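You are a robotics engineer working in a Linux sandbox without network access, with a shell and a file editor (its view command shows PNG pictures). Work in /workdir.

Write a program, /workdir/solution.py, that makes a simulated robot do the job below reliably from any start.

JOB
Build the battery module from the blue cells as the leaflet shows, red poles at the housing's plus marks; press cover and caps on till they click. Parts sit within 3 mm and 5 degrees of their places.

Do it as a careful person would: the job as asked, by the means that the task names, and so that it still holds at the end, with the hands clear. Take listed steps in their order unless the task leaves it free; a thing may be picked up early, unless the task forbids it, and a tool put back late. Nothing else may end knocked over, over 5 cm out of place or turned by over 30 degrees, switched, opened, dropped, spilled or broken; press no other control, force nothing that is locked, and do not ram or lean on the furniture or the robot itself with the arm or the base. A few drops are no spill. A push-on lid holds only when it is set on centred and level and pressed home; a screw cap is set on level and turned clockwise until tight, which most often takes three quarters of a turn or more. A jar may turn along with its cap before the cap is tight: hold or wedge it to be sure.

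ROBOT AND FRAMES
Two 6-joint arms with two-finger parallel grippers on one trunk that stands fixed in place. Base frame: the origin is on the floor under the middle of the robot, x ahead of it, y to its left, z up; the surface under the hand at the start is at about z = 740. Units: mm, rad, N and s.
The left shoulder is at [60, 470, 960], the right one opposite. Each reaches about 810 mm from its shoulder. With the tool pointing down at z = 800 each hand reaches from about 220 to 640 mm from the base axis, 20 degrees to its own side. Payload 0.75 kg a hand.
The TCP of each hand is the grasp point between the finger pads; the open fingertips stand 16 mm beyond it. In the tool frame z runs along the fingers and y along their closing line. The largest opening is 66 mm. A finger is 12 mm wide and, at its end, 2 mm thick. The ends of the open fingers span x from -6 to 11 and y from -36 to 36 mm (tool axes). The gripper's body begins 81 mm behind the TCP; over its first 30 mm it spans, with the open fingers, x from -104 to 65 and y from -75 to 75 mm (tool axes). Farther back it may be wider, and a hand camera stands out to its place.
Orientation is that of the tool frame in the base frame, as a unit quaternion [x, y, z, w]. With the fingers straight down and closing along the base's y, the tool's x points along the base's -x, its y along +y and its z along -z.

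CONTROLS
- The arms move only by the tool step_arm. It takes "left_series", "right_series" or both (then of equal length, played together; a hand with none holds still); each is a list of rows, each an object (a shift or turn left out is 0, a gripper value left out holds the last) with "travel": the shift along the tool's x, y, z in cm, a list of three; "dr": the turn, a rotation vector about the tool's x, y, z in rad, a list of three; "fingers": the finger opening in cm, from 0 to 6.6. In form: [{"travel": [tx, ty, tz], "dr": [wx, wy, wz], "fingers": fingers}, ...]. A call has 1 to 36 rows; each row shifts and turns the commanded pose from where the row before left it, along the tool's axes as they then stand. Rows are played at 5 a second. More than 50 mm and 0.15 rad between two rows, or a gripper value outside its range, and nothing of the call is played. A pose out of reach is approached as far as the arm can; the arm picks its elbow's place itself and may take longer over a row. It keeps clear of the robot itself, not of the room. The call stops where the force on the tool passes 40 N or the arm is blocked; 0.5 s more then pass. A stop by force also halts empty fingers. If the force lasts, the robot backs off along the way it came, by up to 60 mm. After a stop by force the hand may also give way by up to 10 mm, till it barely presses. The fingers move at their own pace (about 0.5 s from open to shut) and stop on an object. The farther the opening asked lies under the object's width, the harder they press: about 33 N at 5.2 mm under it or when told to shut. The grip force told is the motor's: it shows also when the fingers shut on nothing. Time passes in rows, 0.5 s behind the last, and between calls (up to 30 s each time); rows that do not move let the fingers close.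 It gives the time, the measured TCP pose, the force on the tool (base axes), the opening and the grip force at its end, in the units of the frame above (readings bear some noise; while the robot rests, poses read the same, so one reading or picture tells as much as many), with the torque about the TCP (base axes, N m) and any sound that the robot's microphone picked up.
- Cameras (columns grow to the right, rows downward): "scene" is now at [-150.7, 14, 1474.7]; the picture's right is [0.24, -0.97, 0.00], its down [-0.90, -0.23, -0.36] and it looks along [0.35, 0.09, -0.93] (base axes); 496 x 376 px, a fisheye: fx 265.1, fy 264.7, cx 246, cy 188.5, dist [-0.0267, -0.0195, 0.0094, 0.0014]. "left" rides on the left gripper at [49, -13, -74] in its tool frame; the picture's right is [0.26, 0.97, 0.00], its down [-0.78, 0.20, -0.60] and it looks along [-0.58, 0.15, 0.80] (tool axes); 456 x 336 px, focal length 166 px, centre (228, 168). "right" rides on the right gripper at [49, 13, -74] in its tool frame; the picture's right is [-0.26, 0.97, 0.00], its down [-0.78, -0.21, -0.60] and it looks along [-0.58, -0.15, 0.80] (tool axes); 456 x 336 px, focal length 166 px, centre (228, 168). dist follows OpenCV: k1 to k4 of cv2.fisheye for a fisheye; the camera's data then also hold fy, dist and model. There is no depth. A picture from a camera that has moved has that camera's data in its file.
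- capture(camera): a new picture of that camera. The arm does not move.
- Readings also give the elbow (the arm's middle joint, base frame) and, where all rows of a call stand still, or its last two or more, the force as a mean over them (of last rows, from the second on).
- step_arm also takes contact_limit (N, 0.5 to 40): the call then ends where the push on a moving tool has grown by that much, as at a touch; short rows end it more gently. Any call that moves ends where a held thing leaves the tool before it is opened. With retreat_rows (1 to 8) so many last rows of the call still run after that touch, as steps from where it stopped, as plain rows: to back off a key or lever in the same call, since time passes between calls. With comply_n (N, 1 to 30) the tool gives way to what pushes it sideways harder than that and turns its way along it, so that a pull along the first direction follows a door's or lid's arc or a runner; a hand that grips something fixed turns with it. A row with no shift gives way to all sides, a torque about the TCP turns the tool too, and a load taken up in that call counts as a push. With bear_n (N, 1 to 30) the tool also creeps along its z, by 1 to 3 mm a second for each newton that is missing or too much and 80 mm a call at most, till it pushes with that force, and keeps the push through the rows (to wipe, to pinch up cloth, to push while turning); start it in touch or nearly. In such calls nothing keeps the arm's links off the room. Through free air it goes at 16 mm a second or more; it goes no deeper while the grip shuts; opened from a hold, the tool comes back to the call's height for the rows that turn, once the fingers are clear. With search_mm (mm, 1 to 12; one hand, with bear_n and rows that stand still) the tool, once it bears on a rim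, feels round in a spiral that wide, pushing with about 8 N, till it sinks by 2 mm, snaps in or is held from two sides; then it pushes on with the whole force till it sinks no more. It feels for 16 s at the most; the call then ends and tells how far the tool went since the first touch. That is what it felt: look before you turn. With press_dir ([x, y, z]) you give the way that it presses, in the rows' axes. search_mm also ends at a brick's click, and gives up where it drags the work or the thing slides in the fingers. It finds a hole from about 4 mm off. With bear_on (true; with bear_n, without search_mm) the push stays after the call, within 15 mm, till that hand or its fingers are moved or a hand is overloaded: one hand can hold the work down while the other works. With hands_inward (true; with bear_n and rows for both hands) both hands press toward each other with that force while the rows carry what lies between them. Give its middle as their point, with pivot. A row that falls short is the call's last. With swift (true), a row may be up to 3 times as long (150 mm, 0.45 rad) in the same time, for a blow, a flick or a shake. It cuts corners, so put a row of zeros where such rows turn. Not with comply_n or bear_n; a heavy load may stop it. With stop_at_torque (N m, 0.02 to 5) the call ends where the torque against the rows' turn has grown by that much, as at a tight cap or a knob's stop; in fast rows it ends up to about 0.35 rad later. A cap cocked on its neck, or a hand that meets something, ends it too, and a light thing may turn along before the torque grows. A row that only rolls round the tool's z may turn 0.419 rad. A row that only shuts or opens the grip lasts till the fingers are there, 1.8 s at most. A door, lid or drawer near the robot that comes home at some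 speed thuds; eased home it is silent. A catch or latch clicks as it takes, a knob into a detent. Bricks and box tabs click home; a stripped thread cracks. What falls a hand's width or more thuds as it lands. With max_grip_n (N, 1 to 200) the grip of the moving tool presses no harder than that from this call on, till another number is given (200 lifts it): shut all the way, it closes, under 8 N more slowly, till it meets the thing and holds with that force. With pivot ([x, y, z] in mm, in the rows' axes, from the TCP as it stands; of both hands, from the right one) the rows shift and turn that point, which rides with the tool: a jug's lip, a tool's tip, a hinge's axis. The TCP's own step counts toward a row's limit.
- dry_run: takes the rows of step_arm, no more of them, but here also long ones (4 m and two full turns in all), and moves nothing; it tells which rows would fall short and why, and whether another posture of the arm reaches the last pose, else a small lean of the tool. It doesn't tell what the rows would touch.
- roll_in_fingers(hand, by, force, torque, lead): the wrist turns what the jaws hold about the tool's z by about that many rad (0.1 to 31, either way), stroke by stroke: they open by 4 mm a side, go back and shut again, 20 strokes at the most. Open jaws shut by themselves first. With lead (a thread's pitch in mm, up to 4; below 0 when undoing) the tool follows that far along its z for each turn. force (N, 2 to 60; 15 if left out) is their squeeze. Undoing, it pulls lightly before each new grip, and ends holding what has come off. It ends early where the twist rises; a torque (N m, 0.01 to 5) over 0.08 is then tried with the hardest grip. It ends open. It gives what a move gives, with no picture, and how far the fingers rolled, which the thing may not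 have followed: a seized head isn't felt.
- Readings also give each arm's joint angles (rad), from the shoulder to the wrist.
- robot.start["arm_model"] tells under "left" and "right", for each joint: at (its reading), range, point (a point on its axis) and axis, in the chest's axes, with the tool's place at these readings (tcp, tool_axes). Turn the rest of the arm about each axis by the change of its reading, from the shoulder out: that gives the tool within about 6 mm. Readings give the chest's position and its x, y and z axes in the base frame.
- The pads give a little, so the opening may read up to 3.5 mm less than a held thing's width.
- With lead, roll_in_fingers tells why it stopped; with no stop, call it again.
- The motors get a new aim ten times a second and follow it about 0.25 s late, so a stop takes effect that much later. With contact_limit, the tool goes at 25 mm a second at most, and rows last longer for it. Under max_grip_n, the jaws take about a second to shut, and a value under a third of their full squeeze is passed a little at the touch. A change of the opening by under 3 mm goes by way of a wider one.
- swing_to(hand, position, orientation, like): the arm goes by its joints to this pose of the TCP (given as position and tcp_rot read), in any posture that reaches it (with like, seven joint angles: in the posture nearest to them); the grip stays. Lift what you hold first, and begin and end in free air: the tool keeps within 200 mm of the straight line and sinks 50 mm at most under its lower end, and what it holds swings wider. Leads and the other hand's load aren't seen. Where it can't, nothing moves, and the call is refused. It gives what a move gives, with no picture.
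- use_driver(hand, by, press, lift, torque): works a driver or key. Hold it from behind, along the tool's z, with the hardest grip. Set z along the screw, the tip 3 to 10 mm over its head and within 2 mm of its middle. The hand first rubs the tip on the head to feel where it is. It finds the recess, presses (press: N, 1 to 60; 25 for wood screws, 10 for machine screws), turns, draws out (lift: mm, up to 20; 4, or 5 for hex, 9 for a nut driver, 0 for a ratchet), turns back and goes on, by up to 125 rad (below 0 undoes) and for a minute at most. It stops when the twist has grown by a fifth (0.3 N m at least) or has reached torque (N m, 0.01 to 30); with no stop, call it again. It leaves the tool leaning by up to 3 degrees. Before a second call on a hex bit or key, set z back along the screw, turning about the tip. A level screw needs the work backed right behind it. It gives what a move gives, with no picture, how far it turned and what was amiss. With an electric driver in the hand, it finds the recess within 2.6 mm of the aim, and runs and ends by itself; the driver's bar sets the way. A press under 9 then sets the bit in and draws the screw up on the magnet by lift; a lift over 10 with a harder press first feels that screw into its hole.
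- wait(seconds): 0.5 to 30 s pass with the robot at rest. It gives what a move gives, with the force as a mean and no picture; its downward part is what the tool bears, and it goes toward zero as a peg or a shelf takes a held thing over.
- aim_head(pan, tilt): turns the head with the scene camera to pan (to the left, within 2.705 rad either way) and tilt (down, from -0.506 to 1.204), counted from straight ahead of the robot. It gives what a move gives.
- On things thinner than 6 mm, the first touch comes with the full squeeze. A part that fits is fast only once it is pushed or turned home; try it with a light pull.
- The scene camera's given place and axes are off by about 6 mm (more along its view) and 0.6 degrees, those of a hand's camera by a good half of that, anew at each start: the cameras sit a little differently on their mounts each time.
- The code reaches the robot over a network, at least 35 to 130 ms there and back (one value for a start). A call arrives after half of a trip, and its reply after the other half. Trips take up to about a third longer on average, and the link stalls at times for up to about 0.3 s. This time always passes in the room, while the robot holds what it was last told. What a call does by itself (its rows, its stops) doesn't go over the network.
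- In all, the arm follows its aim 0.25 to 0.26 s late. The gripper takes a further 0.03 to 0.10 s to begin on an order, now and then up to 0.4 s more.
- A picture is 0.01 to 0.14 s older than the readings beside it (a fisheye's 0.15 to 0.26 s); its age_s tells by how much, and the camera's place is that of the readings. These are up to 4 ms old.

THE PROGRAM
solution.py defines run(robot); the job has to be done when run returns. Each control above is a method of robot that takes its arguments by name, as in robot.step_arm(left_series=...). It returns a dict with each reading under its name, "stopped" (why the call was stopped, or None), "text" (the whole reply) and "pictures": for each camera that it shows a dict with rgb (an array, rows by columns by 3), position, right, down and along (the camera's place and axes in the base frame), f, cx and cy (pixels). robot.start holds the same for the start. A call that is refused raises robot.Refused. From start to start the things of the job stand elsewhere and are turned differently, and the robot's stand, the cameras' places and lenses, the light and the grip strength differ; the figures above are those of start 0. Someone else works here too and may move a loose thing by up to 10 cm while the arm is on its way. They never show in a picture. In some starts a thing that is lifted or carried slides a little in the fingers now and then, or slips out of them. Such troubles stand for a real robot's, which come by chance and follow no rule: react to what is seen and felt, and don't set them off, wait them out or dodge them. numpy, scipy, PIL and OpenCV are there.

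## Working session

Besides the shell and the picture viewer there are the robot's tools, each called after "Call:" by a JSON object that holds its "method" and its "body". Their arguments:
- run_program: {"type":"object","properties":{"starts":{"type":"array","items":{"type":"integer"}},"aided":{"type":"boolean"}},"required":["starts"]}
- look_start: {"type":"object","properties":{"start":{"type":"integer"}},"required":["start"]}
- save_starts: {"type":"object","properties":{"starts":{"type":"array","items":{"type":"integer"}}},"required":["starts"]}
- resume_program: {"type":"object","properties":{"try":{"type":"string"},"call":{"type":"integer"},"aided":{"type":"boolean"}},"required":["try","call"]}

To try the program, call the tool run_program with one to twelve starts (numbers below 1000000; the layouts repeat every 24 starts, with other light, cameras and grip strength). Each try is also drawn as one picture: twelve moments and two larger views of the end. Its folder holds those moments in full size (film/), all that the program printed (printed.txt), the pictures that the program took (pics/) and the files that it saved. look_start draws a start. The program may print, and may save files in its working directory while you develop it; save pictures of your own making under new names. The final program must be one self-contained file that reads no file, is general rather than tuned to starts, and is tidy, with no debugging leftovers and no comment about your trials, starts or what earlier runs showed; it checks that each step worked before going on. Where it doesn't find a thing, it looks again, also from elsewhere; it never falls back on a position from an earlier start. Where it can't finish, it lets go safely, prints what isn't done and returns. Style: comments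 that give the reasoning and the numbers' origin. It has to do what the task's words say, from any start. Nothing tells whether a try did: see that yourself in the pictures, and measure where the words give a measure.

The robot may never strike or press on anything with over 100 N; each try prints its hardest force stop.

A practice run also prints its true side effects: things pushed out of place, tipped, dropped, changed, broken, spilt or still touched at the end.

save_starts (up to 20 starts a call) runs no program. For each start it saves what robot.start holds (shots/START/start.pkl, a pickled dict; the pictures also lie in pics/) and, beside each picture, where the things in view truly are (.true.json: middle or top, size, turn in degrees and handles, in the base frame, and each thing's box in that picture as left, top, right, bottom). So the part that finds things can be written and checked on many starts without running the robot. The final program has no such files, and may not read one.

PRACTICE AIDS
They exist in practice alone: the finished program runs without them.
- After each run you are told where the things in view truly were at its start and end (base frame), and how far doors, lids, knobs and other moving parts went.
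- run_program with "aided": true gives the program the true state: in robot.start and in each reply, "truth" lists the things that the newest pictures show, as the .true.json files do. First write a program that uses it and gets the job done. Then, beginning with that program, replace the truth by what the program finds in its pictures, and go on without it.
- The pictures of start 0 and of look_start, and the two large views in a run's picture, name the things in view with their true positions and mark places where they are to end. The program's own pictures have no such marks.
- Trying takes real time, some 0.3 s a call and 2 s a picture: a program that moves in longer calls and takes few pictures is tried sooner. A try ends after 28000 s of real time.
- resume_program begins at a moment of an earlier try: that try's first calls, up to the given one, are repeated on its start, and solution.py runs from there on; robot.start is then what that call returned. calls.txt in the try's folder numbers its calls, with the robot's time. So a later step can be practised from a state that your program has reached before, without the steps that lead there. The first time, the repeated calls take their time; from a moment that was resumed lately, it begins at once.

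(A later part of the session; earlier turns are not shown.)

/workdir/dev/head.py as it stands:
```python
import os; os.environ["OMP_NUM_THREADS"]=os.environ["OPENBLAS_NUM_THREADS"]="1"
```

```bash
cd /workdir; ls; wc -l src/*.py dev/*.py; cat build.sh
```

```text
build.sh
dev
lst.py
pics
runs
shots
solution.py
src
start0
   145 src/a_geometry.py
   237 src/b_shapes.py
   251 src/c_pictures.py
   513 src/d_world.py
   183 src/e_plans.py
   203 src/f_arms.py
   386 src/g_job.py
    41 dev/cm.py
    33 dev/cm2.py
    16 dev/cm3.py
    20 dev/col1.py
     8 dev/col2.py
    20 dev/col3.py
    19 dev/col4.py
   475 dev/e1.py
    46 dev/em.py
    49 dev/em2.py
    27 dev/ex.py
    14 dev/exp_limit.py
    44 dev/fit2.py
    59 dev/fitall.py
    59 dev/fitall2.py
    71 dev/fitfinger.py
    19 dev/fr.py
    10 dev/fr2.py
    16 dev/fr3.py
    26 dev/fr4.py
    14 dev/grip1.py
     1 dev/head.py
    76 dev/kin.py
    17 dev/lay.py
   101 dev/models0.py
    14 dev/mont.py
    12 dev/ortho.py
    22 dev/pics.py
    15 dev/plot.py
    25 dev/prep.py
    65 dev/prep2.py
    19 dev/rect.py
    10 dev/rep.py
    13 dev/show.py
    24 dev/snap.py
  1918 dev/sol.py
  1768 dev/sol_old.py
    25 dev/survey_run.py
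    17 dev/t1.py
    11 dev/t10.py
     9 dev/t11.py
    13 dev/t12.py
    16 dev/t2.py
    10 dev/t3.py
    15 dev/t4.py
    12 dev/t5.py
    11 dev/t6.py
    16 dev/t7.py
    18 dev/t8.py
    20 dev/t9.py
    87 dev/tail.py
    18 dev/tcol.py
    14 dev/tcover.py
     8 dev/thouse.py
    13 dev/tleaf.py
    14 dev/tlook.py
    25 dev/tmount.py
    39 dev/tplan.py
    57 dev/tsurvey.py
   122 dev/vis0.py
  7694 total
#!/bin/bash
# build.sh [tail]: concatenates src/*.py (and a dev-only tail) into solution.py
cd /workdir; cat src/*.py > dev/sol.py
if [ -n "$1" ]; then cat dev/head.py src/*.py "$@" > solution.py; else cat src/*.py > solution.py; fi
python3 -m pyflakes solution.py 2>/dev/null | grep -v "unable to detect" | head; python3 -c "import ast;ast.parse(open('solution.py').read())"
```

```bash
cd /workdir; cat src/a_geometry.py src/b_shapes.py
```

```text
"""Builds the battery module as its leaflet shows.

Every part is described by a few convex solids. The program finds those solids in the pictures and fits them, together
with the errors of the arms and cameras, in one Kalman filter. A planner picks a grasp that works both where a part lies
and where it belongs, with stops on the mat where no single grasp does. Units: mm, rad, N; poses are 4 x 4 matrices.
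"""
from copy import deepcopy
from dataclasses import dataclass, field, replace

import cv2
import numpy as np
from scipy.spatial import ConvexHull
from scipy.spatial.transform import Rotation

TABLE = 740.0
SIDES = ("left", "right")
X, Y, Z = np.eye(3)
DEG = np.pi / 180


class Setback(Exception):
    """A step did not work out; the part is looked for again and the step is repeated."""


# ---------------------------------------------------------------------------------------------------------------- poses

def frame(rot=np.eye(3), pos=(0, 0, 0)):
    rot, pos = np.asarray(rot), np.asarray(pos, float)
    pose = np.zeros(np.broadcast_shapes(rot.shape[:-2], pos.shape[:-1]) + (4, 4))
    pose[..., :3, :3], pose[..., :3, 3], pose[..., 3, 3] = rot, pos, 1
    return pose


def shift(pos):
    return frame(pos=pos)


def turn(axis, angle):
    vectors = np.multiply.outer(angle, axis)
    return frame(Rotation.from_rotvec(vectors.reshape(-1, 3)).as_matrix().reshape(vectors.shape + (3,)))


def inv(pose):
    rot = pose[..., :3, :3].swapaxes(-1, -2)
    return frame(rot, -(rot @ pose[..., :3, 3:])[..., 0])


def apply(pose, points):
    return points @ pose[..., :3, :3].swapaxes(-1, -2) + pose[..., None, :3, 3]


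def twist(step):
    """The pose for six numbers: a shift and a rotation vector."""
    step = np.array(step, float)
    return frame(Rotation.from_rotvec(step[..., 3:]).as_matrix(), step[..., :3])


def untwist(pose):
    return np.concatenate([pose[..., :3, 3], Rotation.from_matrix(pose[..., :3, :3]).as_rotvec()], -1)


def adjoint(pose):
    """Carries a small twist from the pose's own axes into those that the pose is given in."""
    rot = pose[:3, :3]
    return np.block([[rot, np.cross(pose[:3, 3], rot.T).T], [np.zeros((3, 3)), rot]])


def spread(mm, degrees):
    """Six standard deviations from one or three for the shift and one or three for the turn."""
    return np.r_[np.ones(3) * mm, np.ones(3) * degrees * DEG]


def unit(vectors):
    return vectors / (np.linalg.norm(vectors, axis=-1, keepdims=True) + 1e-12)


def grid(*axes):
    return np.stack(np.meshgrid(*axes, indexing="ij"), -1).reshape(-1, len(axes)).astype(float)


def ramp(value, none, full):
    return np.clip((value - none) / (full - none), 0, 1)


def both(value):
    return -value, value


# ------------------------------------------------------------------------------------------------------- arm kinematics
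# Lengths and joint ranges are those of robot.start["arm_model"]. The left arm's three roll joints count the other way
# round; the program flips them when it reads them, so that one set of formulas serves both arms.

SHOULDER = {"left": np.array([60.0, 470, 960]), "right": np.array([60.0, -470, 960])}
UPPER_ARM = np.array([59.5, 0, 300])
FOREARM = 300.0
HAND = 199.75
LINKS = (np.zeros(3), np.zeros(3), UPPER_ARM, FOREARM * Z, np.zeros(3), np.zeros(3))
AXES = (Z, Y, Y, Z, Y, Z)
DOWN = turn(Y, np.pi)


def read_joints(reply, side):
    sense = -1 if side == "left" else 1
    return np.delete(reply[side + "_joint angles"], 2) * np.array([sense, 1, 1, sense, 1, sense])


def chain(joints):
    """The frames of the six joints and of the tool, seen from the shoulder."""
    frames = [np.eye(4)]
    for link, axis, angle in zip(LINKS, AXES, np.moveaxis(joints, -1, 0)):
        frames.append(frames[-1] @ shift(link) @ turn(axis, angle))
    return frames[1:] + [frames[-1] @ shift(HAND * Z)]


def jacobian(joints):
    """The tool's twist, in its own axes, for a turn of each joint."""
    *frames, tool = chain(joints)
    return np.array([adjoint(inv(tool) @ joint)[:, 3:] @ axis for joint, axis in zip(frames, AXES)]).T


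def solve_joints(tool):
    """Joint angles for tool poses seen from the shoulder: elbow up, wrist bent downward.

    A pose out of reach gives a straight elbow, which strain() rules out.
    """
    wrist = tool[..., :3, 3] - HAND * tool[..., :3, 2]
    upper, kink = np.linalg.norm(UPPER_ARM), np.arctan2(UPPER_ARM[0], UPPER_ARM[2])
    bend = np.arccos(np.clip(((wrist ** 2).sum(-1) - upper ** 2 - FOREARM ** 2) / (2 * upper * FOREARM), -1, 1))
    swing = np.arctan2(wrist[..., 1], wrist[..., 0])
    lean = (np.arctan2(np.hypot(wrist[..., 0], wrist[..., 1]), wrist[..., 2])
            - np.arctan2(FOREARM * np.sin(bend), upper + FOREARM * np.cos(bend)))
    rest = turn(Y, -lean - bend) @ turn(Z, -swing) @ tool
    return np.stack([swing, lean - kink, bend + kink, np.arctan2(rest[..., 1, 2], rest[..., 0, 2]),
                     np.arccos(np.clip(rest[..., 2, 2], -1, 1)), np.arctan2(rest[..., 2, 1], -rest[..., 2, 0])], -1)


def strain(joints):
    """0 for an easy posture, 1 at the border of the usable ones.

    The borders are the joints' ranges, and a nearly straight elbow or wrist, where the arm follows its rows badly.
    """
    low = np.array([-2.0, -1.7, 0.5, -2.95, 0.25, -2.95])
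    high = np.array([2.0, 1.217, 2.9, 2.95, 2.13, 2.95])
    margin = np.array([0.2, 0.1, 0.45, 0.3, 0.35, 0.2])
    return np.maximum(1 - np.minimum(joints - low, high - joints) / margin, 0).max(-1)


# --------------------------------------------------------------------------------------------------------------- shapes

UNKNOWN, MAT, BLUE, RED, BLACK, GREY, WHITE, COPPER, YELLOW, PRINT, FINGER, HOLE = range(12)
OUTLOOKS = unit(np.array([way for way in grid(*[np.arange(-5, 6, 2)] * 3) if abs(way).max() == 5]))


def disc(x, y, radius, heights, corners=12):
    """A prism that stands in for a cylinder; its corners lie as far outside the circle as its sides lie inside."""
    angles = np.arange(corners) * 2 * np.pi / corners
    radius = radius * 2 / (1 + np.cos(np.pi / corners))
    return np.array([(x + radius * np.cos(a), y + radius * np.sin(a), z) for z in heights for a in angles])


class Shape:
    """Convex solids, each given by its corners and its paint. Solids painted HOLE are cut out of the first one."""

    def __init__(self, solids):
        self.solids = [corners for corners, _ in solids]
        self.paints = np.array([paint for _, paint in solids])
        edges, planes, triangles = [], [], []
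        for corners, paint in solids:
            hull = ConvexHull(corners)
            normals = hull.equations[:, :3]
            for face, (triangle, neighbours) in enumerate(zip(hull.simplices, hull.neighbors)):
                triangles.append((corners[triangle], normals[face], paint))
                edges += [corners[np.delete(triangle, k)] for k, other in enumerate(neighbours)
                          if other > face and normals[face] @ normals[other] < 0.9995]
            planes.append(hull.equations[np.unique(hull.equations.round(4), axis=0, return_index=True)[1]])
        self.edges = np.array(edges)
        self.planes = np.array([np.resize(p, (max(map(len, planes)), 4)) for p in planes], np.float32)
        self.centres = np.array([(c.min(0) + c.max(0)) / 2 for c in self.solids])
        self.radii = np.array([np.linalg.norm(c - m, axis=1).max() for c, m in zip(self.solids, self.centres)])
        self.corners = np.vstack(self.solids)
        self.middle = (self.corners.min(0) + self.corners.max(0)) / 2
        self.radius = np.linalg.norm(self.corners - self.middle, axis=1).max()
        self.strew_spots(*map(np.array, zip(*triangles)))

    def strew_spots(self, triangles, normals, paints, count=500):
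        """Spots spread evenly over the surface, and from which of the OUTLOOKS the shape itself leaves each in view."""
        sides = triangles[:, 1:] - triangles[:, :1]
        areas = np.linalg.norm(np.cross(sides[:, 0], sides[:, 1]), axis=1) / 2
        index = np.arange(count)
        face = np.searchsorted(np.cumsum(areas), (index + 0.5) / count * areas.sum())
        weights = np.outer(index, (0.7549, 0.5698)) % 1        # a low-discrepancy sequence leaves no clumps
        weights = np.where(weights.sum(1, keepdims=True) > 1, 1 - weights, weights)
        spots = triangles[face, 0] + np.einsum("nk,nkc->nc", weights, sides[face])
        in_view = np.array([abs(self.cast(eye, unit(spots - eye))[0] - np.linalg.norm(spots - eye, axis=1)) < 0.05
                            for eye in self.middle + 6 * self.radius * OUTLOOKS])
        outer = in_view.any(0) & (paints[face] != HOLE)
        self.spots, self.normals, self.spot_paints = spots[outer], normals[face[outer]], paints[face[outer]]
        self.in_view, self.spot_area = in_view[:, outer], areas.sum() / count

    def cast(self, eye, rays):
        """Distance, paint and normal where each unit ray from the eye meets the shape."""
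        depth, paint, normal = np.full(len(rays), np.inf), np.zeros(len(rays), int), np.zeros((len(rays), 3))
        towards = self.centres - eye
        along = rays @ towards.T
        ray, solid = np.nonzero((along ** 2 > (towards ** 2).sum(1) - self.radii ** 2) & (along > -self.radii))
        planes, each = self.planes[solid], np.arange(len(ray))
        slope = (planes[..., :3] @ rays[ray, :, None].astype(np.float32))[..., 0]
        slope[np.abs(slope) < 1e-9] = 1e-9
        meet = -(self.planes @ np.append(eye, 1).astype(np.float32))[solid] / slope
        way_in, way_out = np.where(slope < 0, meet, -np.inf).argmax(1), np.where(slope > 0, meet, np.inf).argmin(1)
        enter, leave, facing = meet[each, way_in], meet[each, way_out], planes[each, way_in, :3]
        hit = (enter < leave) & (enter > 0)
        bore = hit & (self.paints[solid] == HOLE)
        if bore.any():
            through = np.full(len(rays), -1)
            through[ray[bore]] = each[bore]
            hole = through[ray]
            cut = (solid == 0) & (hole >= 0) & (enter >= enter[hole]) & (enter < leave[hole])
            enter[cut], facing[cut] = leave[hole[cut]], -planes[hole[cut], way_out[hole[cut]], :3]
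            hit &= (enter < leave) & ~bore
        order = each[hit][np.argsort(-enter[hit])]      # the nearest solid is written last
        depth[ray[order]], paint[ray[order]], normal[ray[order]] = enter[order], self.paints[solid[order]], facing[order]
        return depth, paint, normal


def cast(scene, rays):
    """Like Shape.cast, for a list of (shape, pose seen from the camera)."""
    depth, paint, normal = np.full(len(rays), np.inf), np.zeros(len(rays), int), np.zeros((len(rays), 3))
    for shape, pose in scene:
        middle = pose[:3, :3] @ shape.middle + pose[:3, 3]
        clear = middle @ middle - shape.radius ** 2
        near = np.flatnonzero(rays @ middle > (np.sqrt(clear) if clear > 0 else -np.inf))
        if len(near):
            distance, colour, facing = shape.cast(inv(pose)[:3, 3], rays[near] @ pose[:3, :3])
            front = distance < depth[near]
            near = near[front]
            depth[near], paint[near], normal[near] = distance[front], colour[front], facing[front] @ pose[:3, :3].T
    return depth, paint, normal


# All sizes below were measured on close-up pictures. A part's origin is the middle of its underside; built in, its x
# runs along the row of cells from the plus end to the minus end, and its -y faces the marks on the housing's front.

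PITCH = 30.0
SLOTS = (np.arange(6) - 2.5) * PITCH
POLE = 16.0             # the two rows of studs lie this far from the middle line
END_STUD = 105.0
PEG = 75.0              # the cover clicks onto two pegs of the carrier
FLOOR = 4.0             # of the housing
CELL_HEIGHT = 90.0


def cell_solids():
    solids = [(grid(both(12.45), both(28), (0, 89.7)), BLUE),
              (grid(both(8.4), (-28.1, -27), (67.5, 85.6)), RED),
              (grid((12, 12.55), both(22.2), (34, 64.7)), GREY)]
    for sign, pad, collar in ((-1, RED, GREY), (1, BLACK, COPPER)):
        solids += [(grid(both(12.1), (sign * 4.2, sign * 27.9), (89.5, 90.2)), pad),
                   (disc(0, sign * POLE, 5.6, (90, 94.7)), collar), (disc(0, sign * POLE, 2.4, (94, 101), 8), GREY)]
    return solids


def housing_solids():
    solids = [(grid(both(90), both(32), (0, FLOOR)), BLACK), (grid(both(140), both(54.5), (-6, 0)), GREY)]
    for sign in both(1):
        solids += [(grid(both(118.5), (sign * 30, sign * 32.2), (0, 49)), BLACK),
                   (grid((sign * 90, sign * 118.5), both(29.9), (0, 94)), GREY),
                   (grid((sign * 118, sign * 132), both(24.6), (0, 16.5)), YELLOW)]
        solids += [(grid((sign * 94, sign * 118), (y * 33, y * 46.3), (0, 17)), YELLOW) for y in both(1)]
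    solids += [(grid((x - 0.55, x + 0.55), both(31), (0, 48.8)), BLACK) for x in SLOTS[1:] - PITCH / 2]
    solids += [(disc(x, 30, 12.3, (-32.3, -31))[:, [0, 2, 1]], GREY if slot % 2 else RED)
               for slot, x in enumerate(SLOTS)]
    return solids


def carrier_solids():
    solids = [(grid(both(118.8), both(29.2), (0, 3.8)), WHITE)]
    solids += [(disc(x, y, 6.7, (-0.01, 3.81)), HOLE) for x in SLOTS for y in both(POLE)]
    for sign, mark in ((-1, RED), (1, BLACK)):
        solids += [(disc(sign * END_STUD, 14, 10.6, (3.5, 3.9)), mark),
                   (disc(sign * END_STUD, -POLE, 6.8, (3.5, 4.6)), GREY),
                   (disc(sign * END_STUD, -POLE, 2.4, (4, 18), 8), GREY),
                   (disc(sign * PEG, 0, 2.2, (3.5, 9), 8), WHITE)]
    return solids


def strap_solids(paint):
    return [(grid(both(22.4), both(6.4), (0, 2)), paint), (grid(both(4.3), both(6.4), (1.9, 10.2)), paint),
            *[(disc(x, 0, 3.3, (-0.01, 2.01)), HOLE) for x in both(PITCH / 2)]]


def cover_solids():
    solids = [(grid(both(83.1), both(29.1), (13.5, 16)), COPPER)]
    for sign in both(1):
        warning = [(sign * x, sign * y, z) for x, y in ((22.7, -18), (57.3, -18), (40, 13.2)) for z in (15, 16.1)]
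        solids += [(grid(both(83.1), (sign * 26.6, sign * 29.1), (0, 13.6)), COPPER), (np.array(warning), YELLOW)]
    return solids


def cap_solids(paint):
    return [(disc(0, 0, 7.75, (0, 19.6), 16), paint)]


def tray_solids():
    solids = [(grid(both(114.4), both(114.4), (0, 6)), GREY)]
    for x, y, sign in grid((-85, 0, 85), both(70), both(1)):
        solids += [(grid((x + sign * 14, x + sign * 17), (y - 33, y + 33), (5, 25.7)), GREY),
                   (grid((x - 17, x + 17), (y + sign * 30, y + sign * 33), (5, 25.7)), GREY)]
    return solids


def rack_solids():
    return [(grid(both(90), (36.5, 40.4), (0, 3.5)), GREY),
            *[(grid((x - 4.8, x + 4.8), both(40), (0, 11.5)), GREY) for x in both(90)]]


def leaflet_solids():
    return [(np.array([(x, y, z) for x in both(210) for y, z in ((-94, 0), (54, 266), (96, 0))], float), PRINT)]


def bin_solids():
    profile = ((65, -98, 0), (75, -117, 45), (75, -117, 68), (75, -65, 125), (75, 117, 125), (68, 113, 0))
    return [(np.array([(sign * x, y, z) for x, y, z in profile for sign in both(1)], float), PRINT)]


def finger_solids(sign):
    """One finger as its camera sees it, in the tool's axes with the jaws shut; the second solid is a generous mask."""
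    blade = [(8.5, 0.1, 16.3), (8.5, 0.6, 16.3), (-1.5, 0.1, 16.3), (-1.5, 0.6, 16.3), (-27.5, 7.2, -56),
             (20, 7.2, -56), (17.7, 22.5, -31), (-19, 22.5, -31), (20, 22.5, -56), (-27, 22.5, -56)]
    root = [(x, y, z) for x in (-27, 22) for y, z in ((10, -28), (30, -31), (50, -44), (70, -62), (5, -66))]
    return [(np.array(corners, float) * (1, sign, 1), FINGER) for corners in (blade, root)]


FINGERS = [Shape(finger_solids(sign)) for sign in both(1)]


@dataclass(eq=False)
class Kind:
    name: str
    shape: Shape
    paint: int                                      # what it mostly looks like
    rests: list = field(default_factory=lambda: [np.eye(4)])       # the ways it can lie, the usual ones first
    usual: int = 1                                  # how many of these are usual
    count: int = 1
    mass: float = 0.0                               # kg, where the arm notices it
    lookalikes: list = ()                           # changes of pose that only small details give away
    holes: np.ndarray = None                        # where studs pass through it
    studs: np.ndarray = None

    def resting(self, rest, place, yaw):
        """Poses of the part lying that way with its middle over the given places."""
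        anchor = rest[..., :3, :3] @ self.shape.middle
        anchor[..., 2] = (rest[..., 2, :3] @ self.shape.corners.T).min(-1)
        return shift(place) @ turn(Z, yaw) @ shift(-anchor) @ rest


def tipped(axis, *degrees):
    return [turn(axis, angle * DEG) for angle in degrees]


HOUSING = Kind("housing", Shape(housing_solids()), BLACK)
TRAY = Kind("tray", Shape(tray_solids()), GREY)
RACK = Kind("rack", Shape(rack_solids()), GREY)
LEAFLET = Kind("leaflet", Shape(leaflet_solids()), PRINT)
BIN = Kind("bin", Shape(bin_solids()), PRINT)
CLIPBOARD = Kind("clipboard", Shape([(grid(both(114), both(160), (0, 5)), PRINT)]), PRINT)
CELL = Kind("cell", Shape(cell_solids()), BLUE, tipped(Y, 0, 90, -90, 45, -45) + tipped(X, 90, -90), 5, 6, 0.48,
            [shift(CELL_HEIGHT / 2 * Z) @ flip @ shift(-CELL_HEIGHT / 2 * Z)
             for flip in tipped(X, 0, 180) + tipped(Y, 180) + tipped(Z, 180)], studs=grid([0], both(POLE), [96]))
CARRIER = Kind("carrier", Shape(carrier_solids()), WHITE, tipped(X, 0, 163),      # on its back it rests on its studs
               lookalikes=[shift(x * X) @ flip for x in (0, -PITCH, PITCH) for flip in tipped(Z, 0, 180)],
               holes=grid(SLOTS, both(POLE), [2]), studs=np.r_[grid(both(END_STUD), [-POLE], [10]), grid(both(PEG), [0], [8])])
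COVER = Kind("cover", Shape(cover_solids()), COPPER, tipped(X, 0, 180), holes=grid(both(PEG), [0], [10]))
STRAP_HOLES = grid(both(PITCH / 2), [0], [1])
STRAP_RESTS = tipped(X, 0, 90) + tipped(Y, 156)     # on its back a strap rests on the hump and one end
COPPER_STRAP = Kind("copper strap", Shape(strap_solids(COPPER)), COPPER, STRAP_RESTS, 1, 5, holes=STRAP_HOLES)
SILVER_STRAP = Kind("silver strap", Shape(strap_solids(GREY)), GREY, STRAP_RESTS, 1, 2, holes=STRAP_HOLES)
RED_CAP = Kind("red cap", Shape(cap_solids(RED)), RED, tipped(X, 0, 90), holes=np.array([10 * Z]))
BLACK_CAP = Kind("black cap", Shape(cap_solids(BLACK)), BLACK, tipped(X, 0, 90), holes=np.array([10 * Z]))
FIXTURES = (HOUSING, TRAY, RACK, LEAFLET, BIN, CLIPBOARD)
PARTS = (CELL, CARRIER, COVER, COPPER_STRAP, RED_CAP, SILVER_STRAP, BLACK_CAP)
SMALL = (COPPER_STRAP, SILVER_STRAP, RED_CAP, BLACK_CAP)
```

```bash
cd /workdir; cat src/c_pictures.py
```

```text
# ------------------------------------------------------------------------------------------------------------- pictures

class Palette:
    """Tells for one camera how well each pixel fits each paint, from 0 to 255.

    Colours are log(r/g) and log(b/g), which shading leaves alone. The mat serves as the reference for the camera's
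    colour cast and exposure. The hues and limits were read off pictures of the parts.
    """
    MAT_COLOUR = np.array([-0.32, -0.12], np.float32)

    def __init__(self):
        self.mat, self.level = self.MAT_COLOUR, np.log(130)

    def follow_mat(self, colours, levels):
        """Moves the reference to the nearest cluster of colours; it stays where the picture shows little mat."""
        last = self.mat
        for width in (0.1, 0.1, 0.08, 0.06, 0.05, 0.04, 0.04):
            weights = np.exp(-0.5 * ((colours - self.mat) ** 2).sum(1) / width ** 2)
            self.mat = (weights @ colours + 50 * last) / (weights.sum() + 50)
        if (weights > 0.2).sum() > 200:
            self.level = np.median(levels[weights > 0.2])

    def fits(self, rgb):
        smooth = cv2.GaussianBlur(rgb.astype(np.float32), (0, 0), 0.6)
        logs = np.log(smooth + 10)
        colour, level = logs[..., ::2] - logs[..., 1:2], logs.mean(2)
        greenish = ((level > 4) & (colour[..., 0] < self.mat[0] + 0.17))[::3, ::3]
        self.follow_mat(colour[::3, ::3][greenish], level[::3, ::3][greenish])
        colour, level = colour - self.mat + self.MAT_COLOUR, level - self.level
        vivid, hue = np.hypot(colour[..., 0], colour[..., 1]), np.degrees(np.arctan2(colour[..., 1], colour[..., 0]))

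        def near(middle, width):
            return ramp(np.abs((hue - middle + 180) % 360 - 180), width + 8, width - 8)

        fits = np.zeros((HOLE,) + level.shape, np.float32)
        fits[MAT] = near(-160, 28) * ramp(vivid, 0.155, 0.26) * ramp(level, -0.95, -0.6)
        fits[BLUE] = near(128, 36) * ramp(vivid, 0.18, 0.38)
        fits[RED] = near(5, 25) * ramp(vivid, 0.1, 0.3)
        fits[COPPER] = near(-45, 28) * ramp(vivid, 0.05, 0.2)
        fits[YELLOW] = near(-82, 22) * ramp(vivid, 0.15, 0.4)
        dull = np.maximum(ramp(vivid, 0.32, 0.18), near(-160, 50))
        plain = dull * (1 - fits[MAT])
        fits[BLACK] = fits[FINGER] = plain * (0.3 + 0.7 * ramp(level, 0, -0.4))          # glare lightens black
        fits[GREY] = np.maximum(plain * ramp(level, -0.9, -0.45), 0.3 * fits[MAT])       # metal mirrors the mat
        fits[WHITE] = plain * ramp(level, -0.15, 0.2)
        # The rim of a black thing blurs into the mat; where copper glints, it turns yellow and then white.
        fits[BLACK] = np.maximum(fits[BLACK], dull * ramp(level, -0.2, -0.55))
        red, blue = smooth[..., 0], smooth[..., 2]
        glint = np.maximum(plain * ramp(level, 0.35, 0.55), ramp(red, 225, 245))
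        fits[COPPER] = np.maximum(fits[COPPER], glint * (0.6 + 0.4 * ramp(red - blue, 20, 50)))
        fits[PRINT], fits[UNKNOWN] = 1 - fits[MAT], 0.8
        return (fits * 255).astype(np.uint8)


class Picture:
    def __init__(self, camera, data, palette, reply):
        self.camera, self.rgb = camera, data["rgb"]
        self.size = np.array(self.rgb.shape[1::-1])
        self.focal = np.array([data["f"], data.get("fy", data["f"])], np.float32)
        self.centre = np.array([data["cx"], data["cy"]], np.float32) - 0.5
        self.bend = np.r_[data["dist"][::-1], 1].astype(np.float32) if data.get("model") == "fisheye" else None
        axes = np.array([data["right"], data["down"], data["along"]]).T
        self.pose = self.told = frame(Rotation.from_matrix(axes).as_matrix(), data["position"])
        self.fits = palette.fits(self.rgb)
        self.glare = cv2.erode(self.rgb.min(2), np.ones((5, 5))) > 240      # no edge shows where all is white
        if camera in SIDES:
            self.joints, self.gap = read_joints(reply, camera), reply[camera + "_finger_gap"]

    def project(self, points):
        """Pixels for points in the camera's axes."""
        if self.bend is None:
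            return points[..., :2] / np.maximum(points[..., 2:], 1) * self.focal + self.centre
        aside = np.hypot(points[..., :1], points[..., 1:2]) + 1e-6
        angle = np.arctan2(aside, points[..., 2:])
        return points[..., :2] / aside * angle * np.polyval(self.bend, angle ** 2) * self.focal + self.centre

    def rays(self, pixels):
        flat = (pixels - self.centre) / self.focal
        if self.bend is None:
            return unit(np.c_[flat, np.ones(len(flat))])
        angle = radius = np.linalg.norm(flat, axis=1, keepdims=True) + 1e-9
        for _ in range(6):
            angle = radius / np.polyval(self.bend, angle ** 2)
        return np.c_[flat / radius * np.sin(angle), np.cos(angle)]

    def inside(self, pixels, border=0):
        return ((pixels >= border) & (pixels <= self.size - 1 - border)).all(-1)

    def fit(self, paints, pixels):
        column, row = np.moveaxis(np.clip(pixels + 0.5, 0, self.size - 1).astype(int), -1, 0)
        return self.fits[paints, row, column] / 255

    def outline(self, scene, index):
        """Points on the visible edges of one shape of the scene, about 3 px apart, with the paints on both sides."""
        shape, pose = scene[index]
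        ends = apply(pose, shape.edges.reshape(-1, 3)).reshape(-1, 2, 3)
        ends = ends[(ends[..., 2] > 10).all(1)]
        lengths = np.linalg.norm(np.diff(self.project(ends), axis=1)[:, 0], axis=1)
        total = np.round(np.cumsum(np.minimum(lengths / 3, 60))).astype(int)
        counts = np.diff(total, prepend=0)
        edge = np.repeat(np.arange(len(ends)), counts)
        share = (np.arange(len(edge)) - (total - counts)[edge] + 0.5) / counts[edge]
        run = ends[edge, 1] - ends[edge, 0]
        points = ends[edge, 0] + share[:, None] * run
        seen = self.inside(self.project(points), 4)
        seen[seen] = cast(scene, unit(points[seen]))[0] > np.linalg.norm(points[seen], axis=1) - 0.3
        points, run = points[seen], run[seen]
        pixels = self.project(points)
        across = unit(self.project(points + 1e-3 * run) - pixels)[:, ::-1] * (-1, 1)
        # An edge can be measured only where no other one runs within 1.8 px of it.
        probes = pixels + np.multiply.outer((-1.8, -0.3, 0.3, 1.8), across)
        _, paint, normal = cast(scene, self.rays(probes.reshape(-1, 2)))
        paint, normal = paint.reshape(4, -1), normal.reshape(4, -1, 3)
        flat = (normal[1:] * normal[:-1]).sum(2)
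        crease = (flat[0] > 0.9) & (flat[1] < 0.7) & (flat[2] > 0.9)
        keep = (paint[0] == paint[1]) & (paint[2] == paint[3]) & ((paint[1] != paint[2]) | crease)
        keep &= ~self.glare[tuple(np.round(pixels[:, ::-1]).astype(int).T)]
        if shape not in FINGERS:
            keep &= (paint != FINGER).all(0)
        return apply(inv(pose), points[keep]), across[keep], paint[1:3, keep]

    def find_edges(self, pixels, across, paints, reach):
        """How far across each expected edge the picture's own edge lies, and how much that can be trusted."""
        steps = np.arange(-reach - 2, reach + 2.1, 0.5)
        line = pixels[:, None] + steps[:, None] * across[:, None]
        beside = (across[:, None, ::-1] * (1, -1))
        colours = sum(cv2.remap(self.rgb, (line + k * beside).astype(np.float32), None, cv2.INTER_LINEAR,
                                borderMode=cv2.BORDER_REPLICATE).astype(np.float32) for k in (-1, 0, 1))
        colours = 16 * np.sqrt(colours / 3 + 6)         # the root evens out the grain between dark and bright
        slope = np.linalg.norm(colours[:, 3:] - colours[:, :-3], axis=2)
        before, here, after = slope[:, :-2], slope[:, 1:-1], slope[:, 2:]
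        places = steps[1:-4] + 0.75
        sides = [0.15 + self.fit(paint[:, None], pixels[:, None] + (places + out)[:, None] * across[:, None])
                 for paint, out in zip(paints, both(2))]
        match = np.minimum(sides[0] * sides[1], 1) * ((here >= after) & (here > before))
        best = np.arange(len(pixels)), (np.sqrt(here) * match * np.exp(-0.5 * (places / reach) ** 2)).argmax(1)
        peak = 0.25 * (before - after)[best] / np.minimum((before - 2 * here + after)[best], -1e-6)
        return places[best[1]] + np.clip(peak, -0.5, 0.5), ramp(here[best], 6, 31) * match[best]

    def edge_equations(self, pose, outline, reach):
        """Normal equations for the twist that brings an outline onto the picture's edges, and the share that matches."""
        points, across, paints = outline
        seen = apply(pose, points)
        pixels = self.project(seen)
        offset, trust = self.find_edges(pixels, across, paints, reach)
        pull = np.stack([((self.project(seen + 0.1 * axis) - pixels) * across).sum(1) / 0.1
                         for axis in pose[:3, :3].T], 1)
        rows = np.c_[pull, np.cross(points, pull)]
        weights = trust / (1 + (3 * offset / reach) ** 2)
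        return rows.T @ (rows * weights[:, None]), rows.T @ (weights * offset), np.mean((trust > 0.2) * (abs(offset) < 1))


class Backdrop:
    """A picture with the known things drawn into it, against which guesses at one more thing are scored.

    A guess gains where it covers pixels of its own paint that nothing known accounts for, and loses where it covers
    pixels of another paint. Pixels hidden behind a known thing count for nothing.
    """

    def __init__(self, picture, scene, around=None):
        self.picture, self.view = picture, inv(picture.pose)
        low, high = np.zeros(2, int), picture.size
        if around is not None:
            middle, radius = around
            pixels = picture.project(apply(self.view, middle + radius * grid(both(1), both(1), both(1))))
            low = np.clip(pixels.min(0), 0, picture.size - 4).astype(int)
            high = np.clip(pixels.max(0), low + 4, picture.size).astype(int)
        self.stride = 1 if np.prod(high - low) < 15000 else 2
        self.low, self.size = low, (high - low) // self.stride * self.stride
        self.rays = picture.rays(grid(*[np.arange(a, a + n, self.stride) + (self.stride - 1) / 2
                                        for a, n in zip(self.low[::-1], self.size[::-1])])[:, ::-1])
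        self.fits = picture.fits[:, low[1]:low[1] + self.size[1], low[0]:low[0] + self.size[0]].reshape(HOLE, -1)
        self.coarse_depth, self.coarse_paint = np.full(len(self.rays), np.inf), np.zeros(len(self.rays), np.uint8)
        self.draw(scene)

    def draw(self, scene):
        def image(values):
            return values.reshape(self.size[::-1] // self.stride).repeat(self.stride, 0).repeat(self.stride, 1)

        def widened(mask):      # known things may be drawn 2 px off
            return cv2.dilate(image(mask).astype(np.uint8), np.ones((5, 5))).ravel()

        depth, paint, _ = cast(scene, self.rays)
        front = depth < self.coarse_depth
        self.coarse_depth[front], self.coarse_paint[front] = depth[front], paint[front]
        self.depth = np.where(widened(self.coarse_paint == FINGER), 0, image(self.coarse_depth).ravel())
        self.known = np.max([self.fits[p] * widened(self.coarse_paint == p) for p in np.unique(self.coarse_paint)], 0)

    def gain(self, points, paints):
        """For points in the camera's axes: what their paints gain there (-1 to 1), and pixels per mm2, 0 if hidden."""
        distance = np.sqrt(np.einsum("...k,...k", points, points))
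        pixels = self.picture.project(points) + (0.5 - self.low).astype(np.float32)
        column, row = pixels[..., 0], pixels[..., 1]
        inside = (column >= 0) & (column < self.size[0]) & (row >= 0) & (row < self.size[1]) & (points[..., 2] > 15)
        index = np.where(inside, np.floor(row) * np.float32(self.size[0]) + column, 0).astype(int)
        index = np.minimum(index, len(self.known) - 1)
        fit = self.fits[paints, index].astype(np.float32)
        gain = (fit - np.maximum(self.known[index], 255 - fit)) / 255
        depth = np.maximum(points[..., 2], 15) if self.picture.bend is None else distance
        return gain, (inside & (distance < self.depth[index] + 4)) * self.picture.focal[0] ** 2 * distance / depth ** 3

    def exact_score(self, kind, pose):
        """Like score for one pose, but pixel by pixel, so that small details count as well.

        A third number tells how much of the area is forfeit because the part's paint goes on all round it.
        """
        depth, paint, _ = cast([(kind.shape, self.view @ pose)], self.rays)
        hit = np.isfinite(depth)
        gain, density = self.gain(self.rays[hit] * depth[hit, None], paint[hit])
        away = cv2.distanceTransform((~hit).reshape(self.size[::-1] // self.stride).astype(np.uint8), cv2.DIST_L2, 3)
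        ring = np.abs(away.ravel() - 4.5 / self.stride) < 2 / self.stride
        spill = self.gain(self.rays[ring] * 20, kind.paint)[0].clip(0).sum() / (ring.sum() + 1)
        seen = (density > 0) * self.stride ** 2
        if kind is CELL:        # cells stand in front of each other, and half of a cell is as grey as the tray
            return np.array([2 * gain @ seen, seen.sum(), 0])
        return np.array([gain @ seen, seen.sum(), spill * seen.sum()])

    def score(self, shape, poses):
        """The gain and the visible area, both in pixels, for each pose of the shape."""
        poses = (self.view @ poses).astype(np.float32)
        points = apply(poses, shape.spots.astype(np.float32))
        eyes = inv(poses)[:, :3, 3]
        facing = (eyes @ shape.normals.T - (shape.spots * shape.normals).sum(1)).astype(np.float32)
        guess, spot = np.nonzero((facing > 0) & shape.in_view[((eyes - shape.middle) @ OUTLOOKS.T).argmax(1)])
        points = points[guess, spot]
        gain, density = self.gain(points, shape.spot_paints[spot])
        area = density * facing[guess, spot] / np.sqrt(np.einsum("nk,nk->n", points, points)) * shape.spot_area
        return np.array([np.bincount(guess, gain * area, len(poses)), np.bincount(guess, area, len(poses))])


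def climb(shape, backdrops, poses, steps, rng, rounds=10):
    """Random hill climbing from several poses at once, with shrinking steps and ever fewer survivors.

    Steps are taken in the base's axes about the shape's middle. Returns the best pose, its gain and its area.
    """
    def score(guesses):
        return sum(backdrop.score(shape, guesses.reshape(-1, 4, 4)) for backdrop in backdrops)

    brood = 24
    for survivors, scale in zip(np.geomspace(12, 1.5, rounds).astype(int), np.geomspace(1, 0.12, rounds)):
        poses = poses[np.argsort(-score(poses)[0])[:survivors]]
        middles = shift(apply(poses, shape.middle[None])[:, 0])
        tries = rng.normal(size=(len(poses), brood, 6)) * steps * scale
        tries[:, 0] = 0
        guesses = middles[:, None] @ twist(tries.reshape(-1, 6)).reshape(-1, brood, 4, 4) @ (inv(middles) @ poses)[:, None]
        best = np.argsort(-score(guesses)[0].reshape(-1, brood), axis=1)[:, :4, None]
        poses = middles @ twist(np.array([0.45, 0.25, 0.18, 0.12]) @ np.take_along_axis(tries, best, 1)) @ inv(middles) @ poses
    gains, areas = score(poses)
    return poses[gains.argmax()], gains.max(), areas[gains.argmax()]
```

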